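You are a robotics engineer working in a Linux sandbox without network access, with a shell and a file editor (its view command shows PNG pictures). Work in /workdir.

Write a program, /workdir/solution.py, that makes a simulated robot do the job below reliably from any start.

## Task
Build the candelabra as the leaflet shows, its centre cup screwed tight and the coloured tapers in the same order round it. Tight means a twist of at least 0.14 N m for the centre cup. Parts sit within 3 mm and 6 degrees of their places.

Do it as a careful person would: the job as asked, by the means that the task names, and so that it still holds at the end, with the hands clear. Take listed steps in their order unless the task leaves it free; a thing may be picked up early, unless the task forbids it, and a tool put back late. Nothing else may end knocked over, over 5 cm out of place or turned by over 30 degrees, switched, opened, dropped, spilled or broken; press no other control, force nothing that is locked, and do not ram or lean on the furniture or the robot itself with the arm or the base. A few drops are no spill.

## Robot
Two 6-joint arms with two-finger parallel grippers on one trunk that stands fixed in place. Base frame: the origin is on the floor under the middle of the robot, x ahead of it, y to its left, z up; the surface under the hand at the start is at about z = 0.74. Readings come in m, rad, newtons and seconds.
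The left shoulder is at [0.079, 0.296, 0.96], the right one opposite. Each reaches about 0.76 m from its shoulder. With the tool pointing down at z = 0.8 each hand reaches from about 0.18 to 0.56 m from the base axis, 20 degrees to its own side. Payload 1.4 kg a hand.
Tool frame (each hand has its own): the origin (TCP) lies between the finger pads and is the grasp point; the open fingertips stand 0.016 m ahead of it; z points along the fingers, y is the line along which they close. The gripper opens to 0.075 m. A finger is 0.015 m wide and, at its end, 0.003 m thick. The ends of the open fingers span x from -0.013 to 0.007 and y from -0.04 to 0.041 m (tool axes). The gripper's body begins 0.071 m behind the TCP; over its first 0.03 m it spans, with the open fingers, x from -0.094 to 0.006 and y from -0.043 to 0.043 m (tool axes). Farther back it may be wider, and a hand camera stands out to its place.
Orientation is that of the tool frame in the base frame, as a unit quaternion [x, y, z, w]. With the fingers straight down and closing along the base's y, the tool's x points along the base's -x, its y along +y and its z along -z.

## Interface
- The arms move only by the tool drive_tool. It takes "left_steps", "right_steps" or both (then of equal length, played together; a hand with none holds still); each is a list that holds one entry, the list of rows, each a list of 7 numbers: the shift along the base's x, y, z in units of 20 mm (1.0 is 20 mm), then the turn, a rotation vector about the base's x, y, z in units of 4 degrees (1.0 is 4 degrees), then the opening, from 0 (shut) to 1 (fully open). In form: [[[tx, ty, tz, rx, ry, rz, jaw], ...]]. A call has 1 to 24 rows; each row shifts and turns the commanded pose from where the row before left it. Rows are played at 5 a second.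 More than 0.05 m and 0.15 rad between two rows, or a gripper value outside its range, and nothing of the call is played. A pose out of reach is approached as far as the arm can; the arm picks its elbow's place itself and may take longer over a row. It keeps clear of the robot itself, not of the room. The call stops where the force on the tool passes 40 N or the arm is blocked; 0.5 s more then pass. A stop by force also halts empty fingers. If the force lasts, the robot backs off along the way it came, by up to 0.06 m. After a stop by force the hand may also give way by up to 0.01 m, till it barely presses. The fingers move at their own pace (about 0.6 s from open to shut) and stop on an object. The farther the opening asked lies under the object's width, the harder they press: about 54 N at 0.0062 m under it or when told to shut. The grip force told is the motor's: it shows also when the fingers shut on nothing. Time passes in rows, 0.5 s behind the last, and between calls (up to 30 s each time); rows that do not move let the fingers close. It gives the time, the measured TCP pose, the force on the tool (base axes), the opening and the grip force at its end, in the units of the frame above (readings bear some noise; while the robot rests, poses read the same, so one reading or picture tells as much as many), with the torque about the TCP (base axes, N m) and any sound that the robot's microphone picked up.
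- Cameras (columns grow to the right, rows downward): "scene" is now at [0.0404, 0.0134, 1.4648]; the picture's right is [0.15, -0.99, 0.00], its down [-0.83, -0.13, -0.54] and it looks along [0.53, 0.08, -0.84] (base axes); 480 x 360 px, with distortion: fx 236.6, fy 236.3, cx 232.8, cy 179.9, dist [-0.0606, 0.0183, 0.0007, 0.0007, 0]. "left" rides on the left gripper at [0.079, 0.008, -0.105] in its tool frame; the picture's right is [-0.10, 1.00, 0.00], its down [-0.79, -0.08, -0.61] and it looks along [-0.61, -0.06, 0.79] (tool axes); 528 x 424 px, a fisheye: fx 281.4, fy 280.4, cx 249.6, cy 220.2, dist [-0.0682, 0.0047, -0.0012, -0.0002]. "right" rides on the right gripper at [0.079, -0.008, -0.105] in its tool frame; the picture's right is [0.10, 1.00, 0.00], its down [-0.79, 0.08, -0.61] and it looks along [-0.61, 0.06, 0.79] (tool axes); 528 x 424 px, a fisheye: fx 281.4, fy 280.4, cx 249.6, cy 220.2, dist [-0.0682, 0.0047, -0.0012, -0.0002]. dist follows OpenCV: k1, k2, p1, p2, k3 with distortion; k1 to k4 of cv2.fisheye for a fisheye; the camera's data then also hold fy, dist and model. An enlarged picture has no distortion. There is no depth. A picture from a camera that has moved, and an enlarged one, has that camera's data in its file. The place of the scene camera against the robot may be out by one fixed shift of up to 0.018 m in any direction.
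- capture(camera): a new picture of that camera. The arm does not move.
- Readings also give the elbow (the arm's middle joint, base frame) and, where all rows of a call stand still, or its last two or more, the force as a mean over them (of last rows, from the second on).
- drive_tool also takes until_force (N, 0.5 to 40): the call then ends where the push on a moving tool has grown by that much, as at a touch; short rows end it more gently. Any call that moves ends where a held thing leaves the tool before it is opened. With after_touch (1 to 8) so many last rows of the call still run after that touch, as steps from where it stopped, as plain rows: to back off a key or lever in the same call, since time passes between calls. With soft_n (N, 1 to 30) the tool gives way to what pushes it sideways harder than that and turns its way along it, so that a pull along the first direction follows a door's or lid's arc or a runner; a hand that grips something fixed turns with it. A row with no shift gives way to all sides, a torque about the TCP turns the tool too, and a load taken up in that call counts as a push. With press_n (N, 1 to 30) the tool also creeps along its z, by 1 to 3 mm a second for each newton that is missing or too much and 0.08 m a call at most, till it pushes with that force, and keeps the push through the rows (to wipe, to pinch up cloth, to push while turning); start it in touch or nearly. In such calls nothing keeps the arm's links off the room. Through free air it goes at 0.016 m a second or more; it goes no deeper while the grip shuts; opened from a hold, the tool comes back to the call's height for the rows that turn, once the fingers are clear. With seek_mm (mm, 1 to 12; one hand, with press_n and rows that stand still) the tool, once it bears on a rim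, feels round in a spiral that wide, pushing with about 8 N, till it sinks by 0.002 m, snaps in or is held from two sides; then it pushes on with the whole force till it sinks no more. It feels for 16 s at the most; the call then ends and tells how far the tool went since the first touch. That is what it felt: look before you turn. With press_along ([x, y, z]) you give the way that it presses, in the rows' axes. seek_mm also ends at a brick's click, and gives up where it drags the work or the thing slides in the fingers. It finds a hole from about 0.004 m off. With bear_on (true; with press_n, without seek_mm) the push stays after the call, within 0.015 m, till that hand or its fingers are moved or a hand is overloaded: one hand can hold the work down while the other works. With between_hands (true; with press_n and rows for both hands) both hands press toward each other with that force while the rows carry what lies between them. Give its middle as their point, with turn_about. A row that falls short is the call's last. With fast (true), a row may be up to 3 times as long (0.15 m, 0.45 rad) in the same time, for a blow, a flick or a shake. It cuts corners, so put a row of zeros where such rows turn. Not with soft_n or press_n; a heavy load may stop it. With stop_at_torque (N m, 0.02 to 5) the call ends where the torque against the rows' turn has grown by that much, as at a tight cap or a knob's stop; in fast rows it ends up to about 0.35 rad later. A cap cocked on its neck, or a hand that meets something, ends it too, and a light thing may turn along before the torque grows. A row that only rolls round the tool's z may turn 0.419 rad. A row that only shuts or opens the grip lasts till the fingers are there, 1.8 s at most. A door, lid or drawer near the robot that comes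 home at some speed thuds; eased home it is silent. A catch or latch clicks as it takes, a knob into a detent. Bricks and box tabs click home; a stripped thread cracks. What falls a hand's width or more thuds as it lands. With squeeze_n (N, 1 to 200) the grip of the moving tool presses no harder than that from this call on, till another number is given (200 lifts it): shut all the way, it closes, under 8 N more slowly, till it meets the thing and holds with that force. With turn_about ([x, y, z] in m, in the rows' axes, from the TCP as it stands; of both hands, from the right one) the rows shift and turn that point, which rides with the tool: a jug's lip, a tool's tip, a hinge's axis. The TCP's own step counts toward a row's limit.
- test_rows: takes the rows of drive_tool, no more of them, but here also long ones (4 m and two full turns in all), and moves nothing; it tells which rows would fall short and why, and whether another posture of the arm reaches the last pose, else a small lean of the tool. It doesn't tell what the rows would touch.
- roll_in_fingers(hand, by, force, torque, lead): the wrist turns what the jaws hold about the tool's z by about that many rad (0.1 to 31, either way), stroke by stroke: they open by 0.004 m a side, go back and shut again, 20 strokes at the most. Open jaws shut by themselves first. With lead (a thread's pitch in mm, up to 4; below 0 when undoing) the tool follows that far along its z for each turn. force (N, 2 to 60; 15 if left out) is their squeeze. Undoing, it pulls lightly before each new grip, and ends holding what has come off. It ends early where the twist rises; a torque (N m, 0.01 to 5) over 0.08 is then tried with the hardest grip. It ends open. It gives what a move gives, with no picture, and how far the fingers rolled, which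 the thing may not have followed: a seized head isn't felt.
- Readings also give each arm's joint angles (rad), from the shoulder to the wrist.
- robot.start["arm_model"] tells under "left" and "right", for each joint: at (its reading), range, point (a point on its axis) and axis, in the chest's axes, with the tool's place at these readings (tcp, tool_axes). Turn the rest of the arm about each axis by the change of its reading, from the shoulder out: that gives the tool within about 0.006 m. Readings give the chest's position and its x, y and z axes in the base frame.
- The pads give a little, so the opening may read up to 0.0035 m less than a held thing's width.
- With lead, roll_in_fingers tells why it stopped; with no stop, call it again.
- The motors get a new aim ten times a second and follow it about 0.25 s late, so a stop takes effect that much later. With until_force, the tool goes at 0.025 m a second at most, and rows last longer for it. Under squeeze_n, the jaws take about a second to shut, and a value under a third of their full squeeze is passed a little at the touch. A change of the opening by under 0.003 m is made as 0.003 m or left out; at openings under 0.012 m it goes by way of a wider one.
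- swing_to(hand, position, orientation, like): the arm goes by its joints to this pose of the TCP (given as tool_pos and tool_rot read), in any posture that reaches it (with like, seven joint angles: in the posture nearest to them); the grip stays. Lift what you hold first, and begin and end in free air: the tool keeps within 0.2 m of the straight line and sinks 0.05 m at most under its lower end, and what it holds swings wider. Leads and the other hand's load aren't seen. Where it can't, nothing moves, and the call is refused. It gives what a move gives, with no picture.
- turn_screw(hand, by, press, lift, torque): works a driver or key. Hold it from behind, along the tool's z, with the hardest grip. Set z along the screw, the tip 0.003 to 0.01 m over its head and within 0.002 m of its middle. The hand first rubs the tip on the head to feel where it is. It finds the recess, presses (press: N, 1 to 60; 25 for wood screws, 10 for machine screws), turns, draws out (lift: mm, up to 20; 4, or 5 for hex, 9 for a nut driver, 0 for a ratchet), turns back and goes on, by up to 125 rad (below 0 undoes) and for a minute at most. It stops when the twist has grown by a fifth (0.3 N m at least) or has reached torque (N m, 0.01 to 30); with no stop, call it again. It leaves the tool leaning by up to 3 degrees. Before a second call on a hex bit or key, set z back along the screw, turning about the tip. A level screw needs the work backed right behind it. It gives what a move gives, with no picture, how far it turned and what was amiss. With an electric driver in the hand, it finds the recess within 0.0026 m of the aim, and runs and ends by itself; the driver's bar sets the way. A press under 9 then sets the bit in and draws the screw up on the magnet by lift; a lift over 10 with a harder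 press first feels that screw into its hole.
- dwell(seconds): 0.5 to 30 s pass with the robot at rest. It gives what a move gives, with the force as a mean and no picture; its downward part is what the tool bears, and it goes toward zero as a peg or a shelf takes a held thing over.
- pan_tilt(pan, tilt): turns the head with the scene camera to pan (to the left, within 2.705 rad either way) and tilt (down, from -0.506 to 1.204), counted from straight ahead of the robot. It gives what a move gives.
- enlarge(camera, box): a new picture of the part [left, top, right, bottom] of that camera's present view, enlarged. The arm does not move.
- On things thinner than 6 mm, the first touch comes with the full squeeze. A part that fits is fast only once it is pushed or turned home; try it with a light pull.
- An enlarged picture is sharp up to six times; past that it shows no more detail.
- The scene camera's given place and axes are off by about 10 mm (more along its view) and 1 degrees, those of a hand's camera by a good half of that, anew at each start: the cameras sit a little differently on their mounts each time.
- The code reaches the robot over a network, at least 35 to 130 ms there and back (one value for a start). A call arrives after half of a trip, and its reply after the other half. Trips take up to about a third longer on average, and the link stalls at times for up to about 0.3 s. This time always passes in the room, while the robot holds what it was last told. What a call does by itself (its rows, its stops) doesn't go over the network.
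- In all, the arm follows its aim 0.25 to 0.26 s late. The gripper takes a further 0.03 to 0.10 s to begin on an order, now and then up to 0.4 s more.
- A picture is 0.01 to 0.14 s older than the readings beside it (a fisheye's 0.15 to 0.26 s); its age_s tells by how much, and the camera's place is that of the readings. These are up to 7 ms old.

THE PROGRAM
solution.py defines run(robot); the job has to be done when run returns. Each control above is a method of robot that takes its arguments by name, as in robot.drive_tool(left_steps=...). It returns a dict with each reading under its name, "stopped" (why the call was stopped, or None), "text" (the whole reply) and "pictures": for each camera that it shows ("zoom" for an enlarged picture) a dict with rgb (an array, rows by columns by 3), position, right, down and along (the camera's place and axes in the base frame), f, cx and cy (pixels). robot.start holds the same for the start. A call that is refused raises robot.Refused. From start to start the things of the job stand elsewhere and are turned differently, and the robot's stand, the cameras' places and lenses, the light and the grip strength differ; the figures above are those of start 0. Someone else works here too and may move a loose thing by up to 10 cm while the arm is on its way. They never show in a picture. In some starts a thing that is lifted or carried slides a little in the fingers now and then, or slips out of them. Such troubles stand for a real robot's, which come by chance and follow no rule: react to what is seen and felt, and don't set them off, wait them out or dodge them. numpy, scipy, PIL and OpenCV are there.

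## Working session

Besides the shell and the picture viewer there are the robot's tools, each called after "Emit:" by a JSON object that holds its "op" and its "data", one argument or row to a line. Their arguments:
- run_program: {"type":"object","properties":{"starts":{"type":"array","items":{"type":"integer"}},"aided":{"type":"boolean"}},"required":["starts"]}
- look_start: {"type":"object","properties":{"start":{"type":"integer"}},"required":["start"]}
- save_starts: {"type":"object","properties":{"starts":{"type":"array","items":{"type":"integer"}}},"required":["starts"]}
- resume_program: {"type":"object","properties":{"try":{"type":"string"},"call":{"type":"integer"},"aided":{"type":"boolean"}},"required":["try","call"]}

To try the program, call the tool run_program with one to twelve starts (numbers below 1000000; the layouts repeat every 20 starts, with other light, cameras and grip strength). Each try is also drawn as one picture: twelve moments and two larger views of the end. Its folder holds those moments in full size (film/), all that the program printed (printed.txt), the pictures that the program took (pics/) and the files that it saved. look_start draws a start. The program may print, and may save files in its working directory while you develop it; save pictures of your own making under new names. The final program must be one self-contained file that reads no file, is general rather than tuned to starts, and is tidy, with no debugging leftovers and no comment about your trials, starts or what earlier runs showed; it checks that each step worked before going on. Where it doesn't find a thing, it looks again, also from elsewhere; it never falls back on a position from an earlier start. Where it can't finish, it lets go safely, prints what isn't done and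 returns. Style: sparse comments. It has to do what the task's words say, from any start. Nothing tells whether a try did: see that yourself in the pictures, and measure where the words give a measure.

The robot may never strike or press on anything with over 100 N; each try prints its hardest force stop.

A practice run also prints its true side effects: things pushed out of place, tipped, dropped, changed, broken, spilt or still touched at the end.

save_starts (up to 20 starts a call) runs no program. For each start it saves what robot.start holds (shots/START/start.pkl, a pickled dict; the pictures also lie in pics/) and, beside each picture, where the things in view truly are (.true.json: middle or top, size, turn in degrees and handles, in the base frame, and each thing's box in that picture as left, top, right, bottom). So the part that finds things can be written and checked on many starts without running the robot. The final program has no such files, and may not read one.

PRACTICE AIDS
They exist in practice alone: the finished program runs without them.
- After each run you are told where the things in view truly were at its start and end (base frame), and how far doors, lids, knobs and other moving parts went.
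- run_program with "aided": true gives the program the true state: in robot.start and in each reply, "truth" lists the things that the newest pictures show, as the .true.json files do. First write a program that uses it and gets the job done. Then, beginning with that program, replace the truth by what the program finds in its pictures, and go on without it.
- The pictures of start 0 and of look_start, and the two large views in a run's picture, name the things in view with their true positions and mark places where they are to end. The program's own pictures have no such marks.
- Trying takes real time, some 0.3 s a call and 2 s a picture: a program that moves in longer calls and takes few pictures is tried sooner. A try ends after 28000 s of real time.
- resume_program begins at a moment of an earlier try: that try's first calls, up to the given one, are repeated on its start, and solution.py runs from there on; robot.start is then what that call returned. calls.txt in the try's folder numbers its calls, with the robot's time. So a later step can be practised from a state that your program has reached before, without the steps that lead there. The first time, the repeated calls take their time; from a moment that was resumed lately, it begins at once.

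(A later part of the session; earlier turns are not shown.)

```bash
cd /workdir; cat src/90_job.py src/60_room.py
```

```text
# ---------------------------------------------------------------- the job

class Job:
    GAZES = (0.1, 0.95), (0.3, 0.88), (-0.1, 1.02)
    EASY, PATIENCE = 0.35, 14

    def __init__(self, robot):
        self.link = Link(robot)
        self.room = Room(self.link)
        self.planner = Planner(self.room, [Hand(self.link, side) for side in HANDS])
        self.workers = [Worker(hand, self.room, self.planner) for hand in self.planner.hands]
        self.foot = Body("foot", FOOT, pose(None, TABLE * UP))
        base = Place("foot")
        base.part = self.foot
        self.arms = [Place("arm", base, socket_pose(k)) for k in range(5)]
        self.centre = Place("centre cup", base, raised(CUP_SEAT))
        self.dishes = [Place("dish", arm, raised(ARM_CUP_TOP - CUP_WALL, ARM_LENGTH)) for arm in self.arms]
        self.dishes.append(Place("dish", self.centre, raised(CENTRE_CUP_TOP - CUP_WALL)))
        self.white = Place("white", self.centre, raised(CENTRE_CUP_TOP - CUP_DEPTH))
        self.tapers = [Place(None, arm, raised(ARM_CUP_TOP - CUP_DEPTH, ARM_LENGTH)) for arm in self.arms]
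        self.stages = [self.arms, [self.centre], self.dishes, [self.white], self.tapers]
        self.places = [place for stage in self.stages for place in stage]
        self.tight, self.fresh, self.slides = False, False, 0

    def members(self):
        return [place.part for place in self.places if place.part]

    def read_leaflet(self, card):
        for along, up in ((0.06, 0.05), (0.06, 0.08), (0.03, 0.04), (0.1, 0.06), (0.01, 0.07)):
            order = read_order(self.room.picture(card.point([(0.015, along, up)])))
            if order:
                # The sockets count counter-clockwise.
                for place, name in zip(self.tapers, order[::-1]):
                    place.name = name
                return
        raise Failed("the leaflet can't be read")

    def survey(self, gaze):
        """Finds everything anew with the scene camera."""
        room = self.room
        for worker in self.workers:
            worker.recover()
            worker.park()
        room.turn_head(*gaze)
        held = [worker.hand.held for worker in self.workers if worker.hand.held]
        survey = Survey(room, room.mosaic())
        survey.boards()
        card = survey.leaflet()
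        if not self.tapers[0].name:
            self.read_leaflet(card)
        survey.candelabra(self.foot, room.assembly(self.foot)[1:])
        for place in self.places:
            place.part = place.part if place.part in survey.found else None
        self.tight &= bool(self.centre.part)
        for body in held:
            survey.add(body)
        survey.racked_arms()
        survey.stood_tapers()
        survey.hunt("arm", "centre cup")
        for name in ("dish", *WAX):
            survey.hunt(name)
        room.parts, room.fixtures = survey.found, [card] + survey.clutter()
        self.fresh = True

    def search(self, name):
        """Looks over the table with the hands' cameras for a part that the scene camera does not show."""
        for x, y in ((0.55, 0.1), (0.55, -0.2), (0.3, -0.2), (0.3, 0.1), (0.3, 0.4), (0.55, 0.4)):
            worker, point = self.workers[y < 0], np.array([x, y, TABLE])
            T = self.planner.lookout(worker.hand, point)
            if T is not None:
                self.use(worker).travel(T)
                if worker.scan(name, point):
                    return True
        return False

    def slides_clear(self, goal):
        """Whether the foot, with its arms, can slide and turn to a pose."""
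        room, foot, riders = self.room, self.foot, self.room.assembly(self.foot)
        rim = np.array([(*(0.075 * heading(a))[:2], z) for a in np.arange(0, 6.3, 0.15) for z in (0.006, 0.02)])
        way = [nudged(foot.T, between(foot.T, goal) * share) for share in np.linspace(0.15, 1, 20)]
        groups = [rim] + [apply(body.seat, KINDS[body.name].skin) for body in riders if body.on is foot]
        things, ground = room.gaps(way, groups, self.planner.obstacles(*riders))
        return room.inside(goal[:3, 3]) > 0.1 and things.min() > 0.012 and ground.min() > 0.003

    def foot_spot(self):
        """Where both hands reach all round the foot, and how much better that is than where it stands."""
        foot, riders = self.foot, self.room.assembly(self.foot)
        others = np.array([b.middle()[:2] for b in self.room.parts if b not in riders] + [(9, 9)])

        def cost(spot):
            crowding = max(0, 0.19 - np.linalg.norm(others - spot, axis=1).min())
            return spot[0] + 0.7 * abs(spot[1] - 0.06) + 25 * crowding ** 2 + crowding

        for spot in sorted(itertools.product(np.arange(0.3, 0.5, 0.01), np.arange(-0.04, 0.17, 0.01)), key=cost):
            if cost(spot) < cost(foot.p[:2]) and self.slides_clear(pose(foot.T[:3, :3], (*spot, TABLE))):
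                return np.array([*spot, TABLE]), cost(foot.p[:2]) - cost(spot)
        return foot.p, 0

    def place_scores(self, loose, empty):
        return np.max([self.planner.moves(hand, loose, empty)[0] for hand in self.planner.hands], (0, 1))

    def move_foot(self, loose, empty):
        """Slides and turns the foot if it stands badly or an empty socket is hard to reach; tells whether it did."""
        planner, foot, start = self.planner, self.foot, self.foot.T
        spot, gain = self.foot_spot()
        now, astray = self.place_scores(loose, empty), gain > (0.05 if self.members() else 0.025) * (1 + 2 * self.slides)
        if now.min() > self.EASY and not astray:
            return False
        takes = np.array([planner.to_take(worker.hand, foot) * FOOT_KIND.merit for worker in self.workers])
        options = [(0 if astray else np.minimum(now, 0.55).sum() + 0.1 * (1 + self.slides), None)]
        for turn in range(-144, 145, 18) if self.members() else range(-24, 37, 12):
            goal = pose(rot(turn * DEG * UP) @ start[:3, :3], spot)
            if not self.slides_clear(goal):
                continue
            way = np.array([nudged(start, between(start, goal) * share) for share in (0.25, 0.5, 0.75)])
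            self.room.move(foot, goal)
            grips = np.sqrt(takes * [planner.to_put(hand, foot, goal, FOOT_KIND.holds)
                                     * (hand.solve(way[:, None, None] @ FOOT_KIND.holds)[1].min(0) > 0.08) for hand in planner.hands])
            if grips.max() > 0.15:
                value = np.minimum(self.place_scores(loose, empty), 0.55).sum() - 0.15 * (1 - grips.max()) - 3e-4 * abs(turn)
                best = np.unravel_index(grips.argmax(), grips.shape)
                options.append((value + astray, (self.workers[best[0]], FOOT_KIND.holds[best[1:]], goal)))
            self.room.move(foot, start)
        choice = max(options, key=lambda option: option[0])[1]
        self.slides = self.slides + 1 if choice else 0
        if choice:
            self.use(choice[0]).slide_foot(foot, *choice[1:])
        return bool(choice)

    def turn_order(self, loose):
        """The order of the tapers may begin at any arm: picks the beginning that suits the hands best."""
        names = [place.name for place in self.tapers]
        orders = [names[k:] + names[:k] for k in range(5)]
        scores = [self.place_scores(loose, [Place(name, p.base, p.seat) for name, p in zip(order, self.tapers)]) for order in orders]
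        for place, name in zip(self.tapers, orders[np.log(np.array(scores) + 0.01).sum(1).argmax()]):
            place.name = name

    def use(self, worker):
        for other in self.workers:
            if other is not worker:
                other.park()
        return worker

    def loose_for(self, empty):
        """The parts for some places; one that sits crooked on the candelabra comes first."""
        loose = [b for b in self.room.parts if b.name in [place.name for place in empty] and b not in self.members()]
        if loose:
            return [b for b in loose if root_of(b) is self.foot] or loose
        if self.fresh and self.search(empty[0].name):
            return self.loose_for(empty)
        raise Failed(f"no {empty[0].name} was found")

    def next_move(self, loose, empty):
        """Picks a worker, a part, its hold and its place: awkward parts and far places first."""
        options = [self.planner.moves(worker.hand, loose, empty) for worker in self.workers]
        scores = np.array([scores * (0.8 if worker.parked() else 1) for worker, (scores, _) in zip(self.workers, options)])
        moves = []
        best = scores.max(0)
        for i, j in [*zip(*linear_sum_assignment(-np.log(best + 1e-3))), np.unravel_index(best.argmax(), best.shape)]:
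            k = scores[:, i, j].argmax()
            worker, score = self.workers[k], scores[k, i, j]
            urge = 1 + (tilt_of(loose[i].T) > 20 * DEG) + norm((empty[j].T[:3, 3] - worker.hand.chain.base)[:2])
            urge += 10 * max(0, 0.2 - norm((loose[i].middle() - self.foot.p)[:2]))
            if score > 0.04:
                moves.append((urge * (score > 0.8 * self.EASY) + 0.01 * score, worker, loose[i], options[k][1][i, j], empty[j]))
        return max(moves, key=lambda move: move[0])[1:] if moves else None

    def shift_loose(self, loose, empty):
        """Lays an awkward part down where it can be taken well."""
        options = []
        for worker, part in itertools.product(self.workers, loose):
            for kind in [KINDS[part.name]] + MAKESHIFTS.get(part.shape, []):
                merits = self.planner.to_take(worker.hand, part, kind).ravel()
                best = np.argsort(-merits)[:min(12, np.count_nonzero(merits))]
                if len(best):
                    holds = kind.holds.reshape(-1, 4, 4)[best]
                    options.append((*self.planner.new_rest(worker.hand, part, kind, holds, merits[best], empty), worker, part, kind))
        score, hold, T, worker, part, kind = max(options, key=lambda option: option[0], default=[0] * 6)
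        if not score:
            raise Failed(f"no hand can take the {loose[0].name}")
        self.use(worker).take(part, hold, kind)
        worker.lift()
        worker.lay_down(T)

    def put_aside(self, worker, empty):
        hand = worker.hand
        T = self.planner.new_rest(hand, hand.held, worker.grip, inv(hand.held.seat)[None], 1, empty)[2]
        if T is None:
            raise Failed(f"there is no room to lay the {hand.held.name} down")
        self.use(worker).lay_down(T)

    def fill(self, empty):
        """Works toward filling one of the empty places; tells whether things have to be found anew after that."""
        worker = next((w for w in self.workers if w.hand.held), None)
        if worker:
            place = worker.place_for(empty)
            if not place:
                self.put_aside(worker, [place for place in empty if place.name == worker.hand.held.name])
                return True
        else:
            loose = self.loose_for(empty)
            if empty[0] in self.arms and self.move_foot(loose, empty):
                return False
            if empty == self.tapers:
                self.turn_order(loose)
            move = self.next_move(loose, empty)
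            if not move:
                self.shift_loose(loose, empty)
                return True
            worker, part, hold, place = move
            self.use(worker).take(part, hold)
            worker.lift()
            worker.look(part)
        self.use(worker).mount(place)
        return False

    def tighten(self):
        worker = max(self.workers, key=lambda w: self.planner.stroke(w.hand, self.centre.part)[0] * (0.7 if w.parked() else 1))
        self.use(worker).screw(self.centre)
        self.tight = True

    def step(self):
        """Does the next thing that the leaflet asks for; tells whether things have to be found anew after that."""
        for stage in self.stages:
            if stage is self.dishes and not self.tight:
                self.tighten()
                return False
            empty = [place for place in stage if not place.part]
            if empty:
                return self.fill(empty)
        return True

    def undone(self):
        return [f"{place.name or 'taper'} not in place" for place in self.places if not place.part] + ["centre cup not tight"] * (not self.tight)

    def run(self):
        """Goes on for as long as it gets further; each trouble is followed by a new look at everything."""
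        uncalibrated, stale, least, idle = list(self.workers), True, len(self.undone()), 0
        while idle < self.PATIENCE:
            try:
                while uncalibrated:
                    uncalibrated[-1].calibrate()
                    uncalibrated.pop()
                if stale:
                    self.survey(self.GAZES[idle // 3 % len(self.GAZES)])
                    if not self.undone():
                        print("The candelabra is built.")
                        return
                stale = self.step()
            except (Failed, np.linalg.LinAlgError, cv2.error) as trouble:
                print(f"Trouble: {trouble}.")
                stale = not isinstance(trouble, Misjudged)
            left, self.fresh = len(self.undone()), False
            least, idle = min(least, left), 0 if left < least else idle + 1
        self.give_up()

    def give_up(self):
        for worker in self.workers:
            try:
                worker.recover()
                if worker.hand.held:
                    self.put_aside(worker, [])
                worker.park()
            except Failed as trouble:
                print(f"Trouble: {trouble}.")
        print("Not done:", ", ".join(self.undone()) or "the last check")


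def run(robot):
    Job(robot).run()
# ---------------------------------------------------------------- the room

def solid_distance(points, half, radius):
    flat = np.abs(points[..., :2]) - half[:2]
    side = np.hypot(*np.moveaxis(np.maximum(flat, 0), -1, 0)) + np.minimum(flat.max(-1), 0) - radius
    end = np.abs(points[..., 2]) - half[2]
    return np.hypot(np.maximum(side, 0), np.maximum(end, 0)) + np.minimum(np.maximum(side, end), 0)


class Room:
    """What stands on the table, and the scene camera."""

    WORK = np.array(list(itertools.product((0.19, 0.5, 0.84), (-0.56, 0.0, 0.66), (TABLE,))))

    def __init__(self, link):
        self.link = link
        self.boards, self.parts, self.fixtures, self.edge = [], [], [], None
        self.head, self.view = Body("head", None, Picture.stated_pose(link.readings["pictures"]["scene"])), None
        self.stated, self.gaze = self.head.T.copy(), None
        trunk = Shape().box((-200, -380, 0), (135, 380, 1050)).slab((-200, -380, 0), (135, 380, 1050)).done()
        self.trunk = Body("trunk", trunk, np.eye(4))

    def framed(self, data):
        return Picture(data, self.head, inv(self.stated) @ Picture.stated_pose(data))

    def turn_head(self, pan, tilt):
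        if (pan, tilt) == self.gaze:
            return
        self.link.call("pan_tilt", pan=pan, tilt=tilt)
        data = self.link.call("capture", camera="scene")["pictures"]["scene"]
        self.head.T = self.head.T @ inv(self.stated) @ Picture.stated_pose(data)
        self.stated = Picture.stated_pose(data)
        self.view, self.gaze = self.framed(data), (pan, tilt)
        self.link.gains["scene"] = colour_gain(data["rgb"])

    def picture(self, points):
        return self.framed(self.link.close_up("scene", self.view, points, 6, 1 / 6.5, 1))

    def mosaic(self, f=760.0):
        """One sharp picture of the whole work place, put together from enlarged ones."""
        view = self.view
        whole = np.array([view.width, view.height], float)
        pixels = np.clip(view.project(self.WORK), 0, whole)
        low, high, size = pixels.min(0), pixels.max(0), whole * view.f[0] / f * 1.05
        counts = np.ceil((high - low) / size * 1.03).astype(int)
        corners = itertools.product(*[np.linspace(a, b - s, n) for a, b, s, n in zip(low, high, size, counts)])
        tiles = [self.link.enlarge("scene", np.r_[corner, corner + size]) for corner in corners]
        spans = np.array([(np.array([(0, 0), t["rgb"].shape[1::-1]]) - (t["cx"], t["cy"])) * f / t["f"] for t in tiles])
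        grid = spans.reshape(*counts, 2, 2)
        origin = np.array([grid[0, :, 0, 0].max(), grid[:, 0, 0, 1].max()]) + 2
        shape = int(grid[-1, :, 1, 0].min() - origin[0]) - 2, int(grid[:, -1, 1, 1].min() - origin[1]) - 2
        total = np.zeros(shape[::-1] + (4,), np.float32)
        for tile, span in zip(tiles, spans):
            inside = np.pad(np.ones(np.array(tile["rgb"].shape[:2]) - 2, np.uint8), 1)
            weight = cv2.distanceTransform(inside, cv2.DIST_L1, 3)[..., None]
            M = np.c_[np.eye(2) * f / tile["f"], span[0] - origin]
            total += cv2.warpAffine(np.dstack([tile["rgb"] * weight, weight]), M, shape)
        rgb = total[..., :3] / np.maximum(total[..., 3:], 0.1)
        return self.framed({**tiles[0], "rgb": rgb.round().astype(np.uint8), "f": f, "cx": -origin[0], "cy": -origin[1]})

    def assembly(self, body):
        """A body and all that sits on it, each after its bearer."""
        return [body] + [part for other in self.parts if other.on is body for part in self.assembly(other)]

    def move(self, body, T):
        body.T = T
        for part in self.assembly(body)[1:]:
            part.T = part.on.T @ part.seat

    def ground(self, points, margin=0.0):
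        """The height of the table or the board under each point."""
        height = np.full(points.shape[:-1], TABLE)
        for board in self.boards:
            inside = (np.abs(apply(inv(board.T), points)[..., :2]) < board.shape.half + margin).all(-1)
            height[inside] = BOARD
        return height

    def lean_at(self, point):
        """How a dish leans that has its middle there: beside a board it rests on the board's edge."""
        for board in self.boards:
            local = apply(inv(board.T), point)[:2]
            out = board.T[:3, :2] @ (local - np.clip(local, -board.shape.half, board.shape.half))
            if 0.5 * MM < norm(out) < 24 * MM:
                return rot(np.cross(UP, unit(out)) * math.asin((BOARD - TABLE) / (norm(out) + 26 * MM)))
        return np.eye(3)

    def inside(self, point):
        """How far a point is from the table's edge, inward."""
        return cv2.pointPolygonTest(self.edge, (float(point[0]), float(point[1])), True)

    def gaps(self, poses, groups, bodies, most=30 * MM):
        """For points that ride on each pose: the least gap to the bodies, and that to the ground."""
        poses = np.asarray(poses).reshape(-1, 4, 4)
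        solids = [(inv(body.T @ T), half, radius) for body in bodies for T, half, radius in body.shape.solids]
        things, ground = np.full(len(poses), most), np.full(len(poses), most)
        for group in groups:
            middle = (group.min(0) + group.max(0)) / 2
            size = np.linalg.norm(group - middle, axis=1).max()
            centres = poses[:, :3, :3] @ middle + poses[:, :3, 3]
            low = np.flatnonzero(centres[:, 2] - size < BOARD + most)
            points = group @ poses[low, :3, :3].transpose(0, 2, 1) + poses[low, None, :3, 3]
            ground[low] = np.minimum(ground[low], (points[..., 2] - self.ground(points, 2 * MM)).min(1))
            for T, half, radius in solids:
                near = np.flatnonzero(solid_distance(apply(T, centres), half, radius) - size < things)
                if len(near):
                    local = T @ poses[near]
                    points = group @ local[:, :3, :3].transpose(0, 2, 1) + local[:, None, :3, 3]
                    things[near] = np.minimum(things[near], solid_distance(points, half, radius).min(1))
        return things, ground
```

```bash
cd /workdir; cat src/40_parts.py; cat dev/ex_fall.py; cat tmp/v1.py; cat dev/svtest.py
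```

```text
# ---------------------------------------------------------------- the parts (sizes in mm)

WAX = {"white": (210, 215, 195), "blue": (50, 70, 143), "pink": (203, 121, 141),
       "orange": (208, 98, 24), "yellow": (211, 156, 16), "teal": (39, 127, 120)}
HUB_TOP, SOCKET_OUT, SOCKET_HALF, STUD_TOP = 87.6, 20.0, 5.0, 108.1
TENON, BLOCK_TOP, ARM_LENGTH = 20.0, 9.7, 88.5
ARM_CUP_TOP, CENTRE_CUP_TOP, CUP_WALL, CUP_DEPTH = 45.1, 60.0, 19.4, 18.0
CUP_SEAT, THREAD, PITCH = 100.6, 5.0, 1.25
DISH_HEIGHT, DISH_RADIUS, TAPER_RADIUS = 12.2, 27.6, 10.25


def with_cup(shape, lower, top, x=0.0):
    """Adds a flanged candle cup on top of the lower profile."""
    flange, count = top - CUP_WALL, len(lower)
    profile = [(17.9, flange - 3.7), (18.4, flange - 3.3), (18.4, flange), (13.8, flange), (13.7, top - 0.8),
               (12.9, top), (11.3, top), (10.8, top - 0.5), (10.8, top - CUP_DEPTH), (0, top - CUP_DEPTH)]
    shape.turned(lower + profile, x * MM, plain=[count + i for i in (3, 6, 7, 8)])
    shape.circle(10.8 * MM, (top - 0.4) * MM, HOLE, x * MM)
    return shape.rod((x, 0, flange), (x, 0, top), 14).rod((x, 0, flange - 6), (x, 0, flange), 18.4)


def arm_shape():
    shape = Shape(brass_tint)
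    levels = ((4.65, 0), (4.65, 2.5 - TENON), (3.65, -TENON))
    shape.block(np.array([(a * w, b * w, z) for a in (-1, 1) for b in (-1, 1) for w, z in levels]) * MM)
    shape.box((-4.3, -4.68, 0), (16, 4.68, BLOCK_TOP))
    bends = [(14, 5.45), (22, 4.3), (30, 3.3), (39, 0.9), (49, -2.4), (59, -5.3), (68, -5.8), (76, -3.4),
             (82.7, 1.2), (86.7, 8), (89, 18)]
    tube = np.array([(x, 0, z) for x, z in bends])
    shape.bent(tube * MM, 3.53 * MM)
    for a, b in ((0, 2), (2, 6), (6, 8), (8, 10)):
        shape.rod(tube[a], tube[b], 4.3)
    shape.slab((-4.7, -4.7, 0), (16, 4.7, BLOCK_TOP)).slab((-4.7, -4.7, -TENON), (4.7, 4.7, 0))
    return with_cup(shape, [(0, 17), (5, 17)], ARM_CUP_TOP, ARM_LENGTH).done()


def centre_cup_shape():
    shape = Shape(brass_tint).rod((0, 0, 0), (0, 0, 11), 26).rod((0, 0, 11), (0, 0, 35), 8.5)
    return with_cup(shape.circle(26 * MM, 8.25 * MM, CREASE), [(0, 0), (26, 0), (26, 8.2), (8.3, 14), (8.3, 32)], CENTRE_CUP_TOP).done()


def foot_shape():
    shape = Shape(brass_tint)
    shape.turned([(26, 24.4), (25, 24.9), (10, 34.4), (10, 40), (14, 50), (14, 63.7), (32.1, 63.7),
                  (32.1, HUB_TOP), (9, HUB_TOP), (9, 98.1), (3.4, 98.1), (3.4, STUD_TOP - 0.7), (2.7, STUD_TOP),
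                  (0, STUD_TOP)], creases=(7, 9), plain=(1, 2, 3, 4, 5, 8, 10))
    square = np.array([(1, 1, 0), (-1, 1, 0), (-1, -1, 0), (1, -1, 0)]) * SOCKET_HALF * MM
    for k in range(5):
        shape.path(apply(socket_pose(k), square), HOLE, True)
    shape.circle(72 * MM, 24.5 * MM, FAINT)
    for low, high, radius in ((0, 25, 75), (25, 64, 20), (64, HUB_TOP, 32.3), (HUB_TOP, 98, 9), (98, STUD_TOP, 3.5)):
        shape.rod((0, 0, low), (0, 0, high), radius)
    return shape.done()


def socket_pose(k):
    return pose(rot(k * 72 * DEG * UP)) @ pose(None, np.array([SOCKET_OUT, 0, HUB_TOP]) * MM)


def dish_shape(*rims):
    """Its wall mirrors what is near, so only the hole and the rims that lie uppermost give edges."""
    shape = Shape(black_tint)
    shape.turned([(14.4, 0), (26.3, 0), (DISH_RADIUS, DISH_HEIGHT), (25, DISH_HEIGHT), (24.3, 1.4), (14.4, 1.4), (14.4, 0)],
                 plain=(1, 2, 3, 4, 6))
    for radius, height, kind in rims:
        shape.circle(radius * MM, height * MM, kind)
    return shape.rod((0, 0, 0), (0, 0, DISH_HEIGHT), DISH_RADIUS).done()


def taper_shape(colour):
    shape = Shape(wax_tint(colour), matt=True)
    shape.turned([(0, 0), (9.3, 0), (TAPER_RADIUS, 1.5), (10.2, 68), (9.05, 99.5), (3.2, 107.6), (0, 107.6)])
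    return shape.rod((0, 0, 0), (0, 0, 104), TAPER_RADIUS).rod((0, 0, 104), (0, 0, 118), 3).done()


def board_shape(half, low, high):
    """A board with a block on it that holds parts."""
    shape = Shape(wood_tint, 3 * MM).box((-half[0], -half[1], 0), (*half, 8)).box(low, high, CREASE)
    shape.half = np.array(half) * MM
    return shape.slab(low, high).done()


# Sections of a finger: z, the two x, the inner face, the outer face at each x.
FINGER = np.array([(16, 4.6, -5.6, 0.2, 2.9, 0.8), (4, 6.8, -14.5, -0.2, 3.3, 3.4), (-10, 6.2, -26.5, 0.2, 6.8, 5.5),
                   (-25, 6.6, -37.9, 0.7, 10.8, 11), (-42, 6.4, -51.1, 1.2, 19, 19.5),
                   (-58, 7, -88, 3.4, 22.5, 24), (-71, 5.5, -92.3, 3.4, 23.4, 23)])


def finger_sections(width, side):
    return np.array([[(x, side * (width / 2 + y), z) for x, y in ((x0, inner), (x0, out0), (x1, out1), (x1, inner))]
                     for z, x0, x1, inner, out0, out1 in FINGER]) * MM


@functools.lru_cache(None)
def gripper_shape(width):
    shape = Shape(black_tint, 2 * MM)
    for side in (-1, 1):
        sections = finger_sections(width, side)
        shape.path(sections[0], OUTLINE, True)
        for a, b in zip(sections, sections[1:]):
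            shape.block(np.vstack([a, b]), None)
            for k in range(4):
                shape.path([a[k], b[k]], OUTLINE)
    shape.box((-94, -43, -101), (6, 43, -63), None)
    shape.turned([(0, -101), (32, -101), (32, -290), (0, -290)], -44 * MM, plain=range(4))
    return shape.slab((-94, -62, -101), (6, 62, 16)).slab((-130, -45, -290), (92, 45, -90)).done()


def box_skin(low, high, spacing):
    return skin([np.array(list(itertools.product(*zip(low, high)))) * MM], spacing * MM)


@functools.lru_cache(None)
def gripper_skin(width):
    """Groups of points that stand for the gripper when it keeps clear of things."""
    groups = []
    for side in (-1, 1):
        sections = finger_sections(width, side)
        pieces = [np.vstack(pair) for pair in zip(sections, sections[1:])]
        groups += [np.vstack([sections[0], skin(pieces[:3], 7 * MM)]), skin(pieces[3:], 15 * MM)]
    return groups + [box_skin((-94, -45, -101), (6, 45, -71), 18), box_skin((-80, -34, -200), (-10, 34, -101), 25),
                     box_skin((-12, -16, -125), (66, 16, -105), 18), box_skin((62, -25, -125), (97, 25, -88), 16)]


WRIST = [box_skin((-135, -31, -200), (-70, 31, -135), 22), box_skin((-115, -45, -290), (-10, 45, -200), 30)]
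ARM, CENTRE_CUP, FOOT = arm_shape(), centre_cup_shape(), foot_shape()
DISH = dish_shape((DISH_RADIUS, DISH_HEIGHT, CREASE), (25, DISH_HEIGHT, HOLE))
UPTURNED = dish_shape((26.3, 0, CREASE))
TAPERS = {name: taper_shape(colour) for name, colour in WAX.items()}
# Each sort of loose part: its name, how it may look, and how many there are.
SORTS = [("arm", ARM, 5), ("centre cup", CENTRE_CUP, 1), ("dish", DISH, 6), ("dish", UPTURNED, 6)]
SORTS += [(name, shape, 1) for name, shape in TAPERS.items()]
RACK = board_shape((132.4, 108.2), (-124.5, -35.5, 8), (124.5, -5.7, 29.7))
TRAY = board_shape((142.5, 123.8), (34.4, -94.4, 8), (134.2, 94.4, 23.3))
_put_in=Worker.put_in; _FELL={}; _RNG=[]
def _falling(self,place,spin):
    h,part=self.hand,self.hand.held
    if not _RNG: _RNG.append(np.random.default_rng(int(abs(h.view.f[0]*1e3))))
    rng=_RNG[0]; chance={'centre cup':.8,'arm':.0,'dish':.12,'white':.4}.get(part.name,.6)
    if part.name not in _FELL:
        if part.name!='dish': _FELL[part.name]=1
        if rng.random()<chance:
            _FELL[part.name]=1
            path=np.vstack([h.q,self.planner.route(h,shifted(place.T@spin,(self.grip.entry+Planner.HOVER)*UP)@inv(part.seat))])
            fine=np.vstack([np.linspace(a,b,30) for a,b in zip(path,path[1:])]); pts=h.place(fine)[:,:3,3]
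            run=np.r_[0,np.cumsum(np.linalg.norm(np.diff(pts,axis=0),axis=1))]; n=int(np.searchsorted(run,min(rng.uniform(0,.11),.5*run[-1])))
            if n: h.follow(fine[1:n+1],still=1)
            say('FALL',part.name,_f(part.p,3)); h.open_to(75*MM); raise Stopped('staged fall')
    return _put_in(self,place,spin)
Worker.put_in=_falling
_take=Worker.take
def _t(self,part,hold,kind=None):
    if kind: say('SHIFT',part.name,self.hand.side,'plain' if kind is KINDS[part.name] else 'makeshift w%.0f'%(kind.width/MM),_f(part.middle(),3),'tilt %.0f'%(tilt_of(part.T)/DEG),'pad',_f(apply(hold,PAD)/MM,0),'lean %.0f'%(180-tilt_of(part.T@hold)/DEG))
    return _take(self,part,hold,kind)
Worker.take=_t
_lay=Worker.lay_down
def _l(self,T): say('LAY',_f(T[:3,3],3),'tilt %.0f'%(tilt_of(T)/DEG)); return _lay(self,T)
Worker.lay_down=_l
exec(open('/workdir/dev/devlib.py').read())
ims=[]
for d in sorted(glob.glob('/workdir/runs/028_start*')):
    r=d.split('/')[-1]; f=sorted(glob.glob(d+'/m*.png'))
    L=open(d+'/log.txt').read().split('\n'); last=max(i for i,l in enumerate(L) if l.startswith('FALL')); c=int([l for l in L[last:] if l.startswith('SURVEY')][0].split()[2])
    im=cv2.imread([x for x in f if int(x[-8:-4])<=c][-1]); H,W=im.shape[:2]
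    k=int(r[-2:]); t=truth(k); p=np.array([x['middle'] for x in t if 'taper' in x['name']]).mean(0)
    u=int(W*0.51-(p[1]-.05)*1000); a=im[150:520,max(0,u-200):u+170].copy(); cv2.putText(a,r[-2:],(3,14),0,.5,(0,0,255),2); ims.append(a)
pack(ims,'/workdir/tmp/a.png',1500)
exec(open('/workdir/dev/devlib.py').read())
# svtest.py [run:index ...] : runs Job.survey on recorded mosaics
from multiprocessing import Pool
def job_of(r,i,warp=None):
    link,room,pic,s=mosaic_of(r,i)
    if warp: pic=Picture({'rgb':warp(pic.rgb),'f':pic.f[0],'cx':pic.centre[0],'cy':pic.centre[1]},room.head,pic.mount)
    class R: start=run_data(r)['start']
    job=Job(R); job.room=room; job.planner.room=room; room.mosaic=lambda: pic; room.turn_head=lambda *a:None
    for w in job.workers: w.park=w.recover=lambda:None; w.room=room
    job.read_leaflet=lambda card:setattr(job,'card',card)
    P=s['parts']; foot=[T for n,T,on in P if n=='foot']
    if foot: job.foot.T=foot[0].copy()
    for pl in job.places:
        if pl.on:
            for n,T,on in P:
                if on==pl.on.name and (n==pl.name or pl.name is None and n in WAX) and norm(T[:3,3]-pl.T[:3,3])<4*MM:
                    pl.part=Body(n,shape_of(n,0),T.copy(),SEATED,pl.on,inv(pl.on.T)@T)
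    room.parts=[job.foot]+job.members()
    held=[n for n,T,on in P if on in HANDS]
    return job,pic,s,held
def one(a):
    r,i=a[:2]; warp=WARPS[a[2]] if len(a)>2 else None
    job,pic,s,held=job_of(r,i,warp); m=len(job.members()); t=time.time()
    try: job.survey(())
    except Failed as e: return f'{a} FAILED {e}'
    want={'arm':5,'dish':6,'centre cup':1,'foot':1,**dict.fromkeys(WAX,1)}
    for n in [b.name for b in job.room.parts]+held: want[n]-=1
    miss={k:v for k,v in want.items() if v}
    if warp or not i:
        c=job.card; ref=json.load(open('/workdir/tmp/cards.json')).get(str(int(r.split('start')[1])%20)) if os.path.exists('/workdir/tmp/cards.json') else None
        if not ref: print('CARD',a,c.p.round(3),round(bearing(c.T[:3,0])/DEG),c.shape.hull[:,1].max().round(3))
        elif norm(c.p[:2]-ref)>.035: miss['card']=c.p.round(2)
    if os.environ.get('DRAW'): cv2.imwrite('/workdir/tmp/sv_%s_%d.png'%(r,i),overlay(pic,job.room.parts+job.room.boards,(),1,True,40))
    return f'{a} miss {miss} members {len(job.members())}/{m} {time.time()-t:.0f}s' if miss or m!=len(job.members()) else None
def gam(g,k): return lambda rgb: np.clip((rgb/128.)**g*128*np.array(k),0,255).astype(np.uint8)
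WARPS={'red':gam(1,(1.05,1,.98)),'cyan':gam(1,(.95,1,1.02)),'hi':gam(1.2,(1.05,1.02,1)),'lo':gam(.82,(.97,1,1.02))}
if __name__=='__main__':
    if sys.argv[1:] and ':' in sys.argv[1]: L=[(a.split(':')[0],int(a.split(':')[1])) for a in sys.argv[1:]]
    else:
        L=[]
        for d in sorted(sum([glob.glob(f'/workdir/runs/{p}*/looks.pkl') for p in sys.argv[1:] or ['014','016']],[])):
            r=d.split('/')[-2]; n=len(run_data(r)['surveys']); L+=[(r,int(i)) for i in sorted(set(np.linspace(0,n-1,min(n,4)).astype(int)))]
            if os.environ.get('WARP'): L+=[(r,0,w) for w in WARPS]
    with Pool(2) as p:
        out=[o for o in p.map(one,L,1) if o]
    print(len(L),'surveys');print('\n'.join(out))
```

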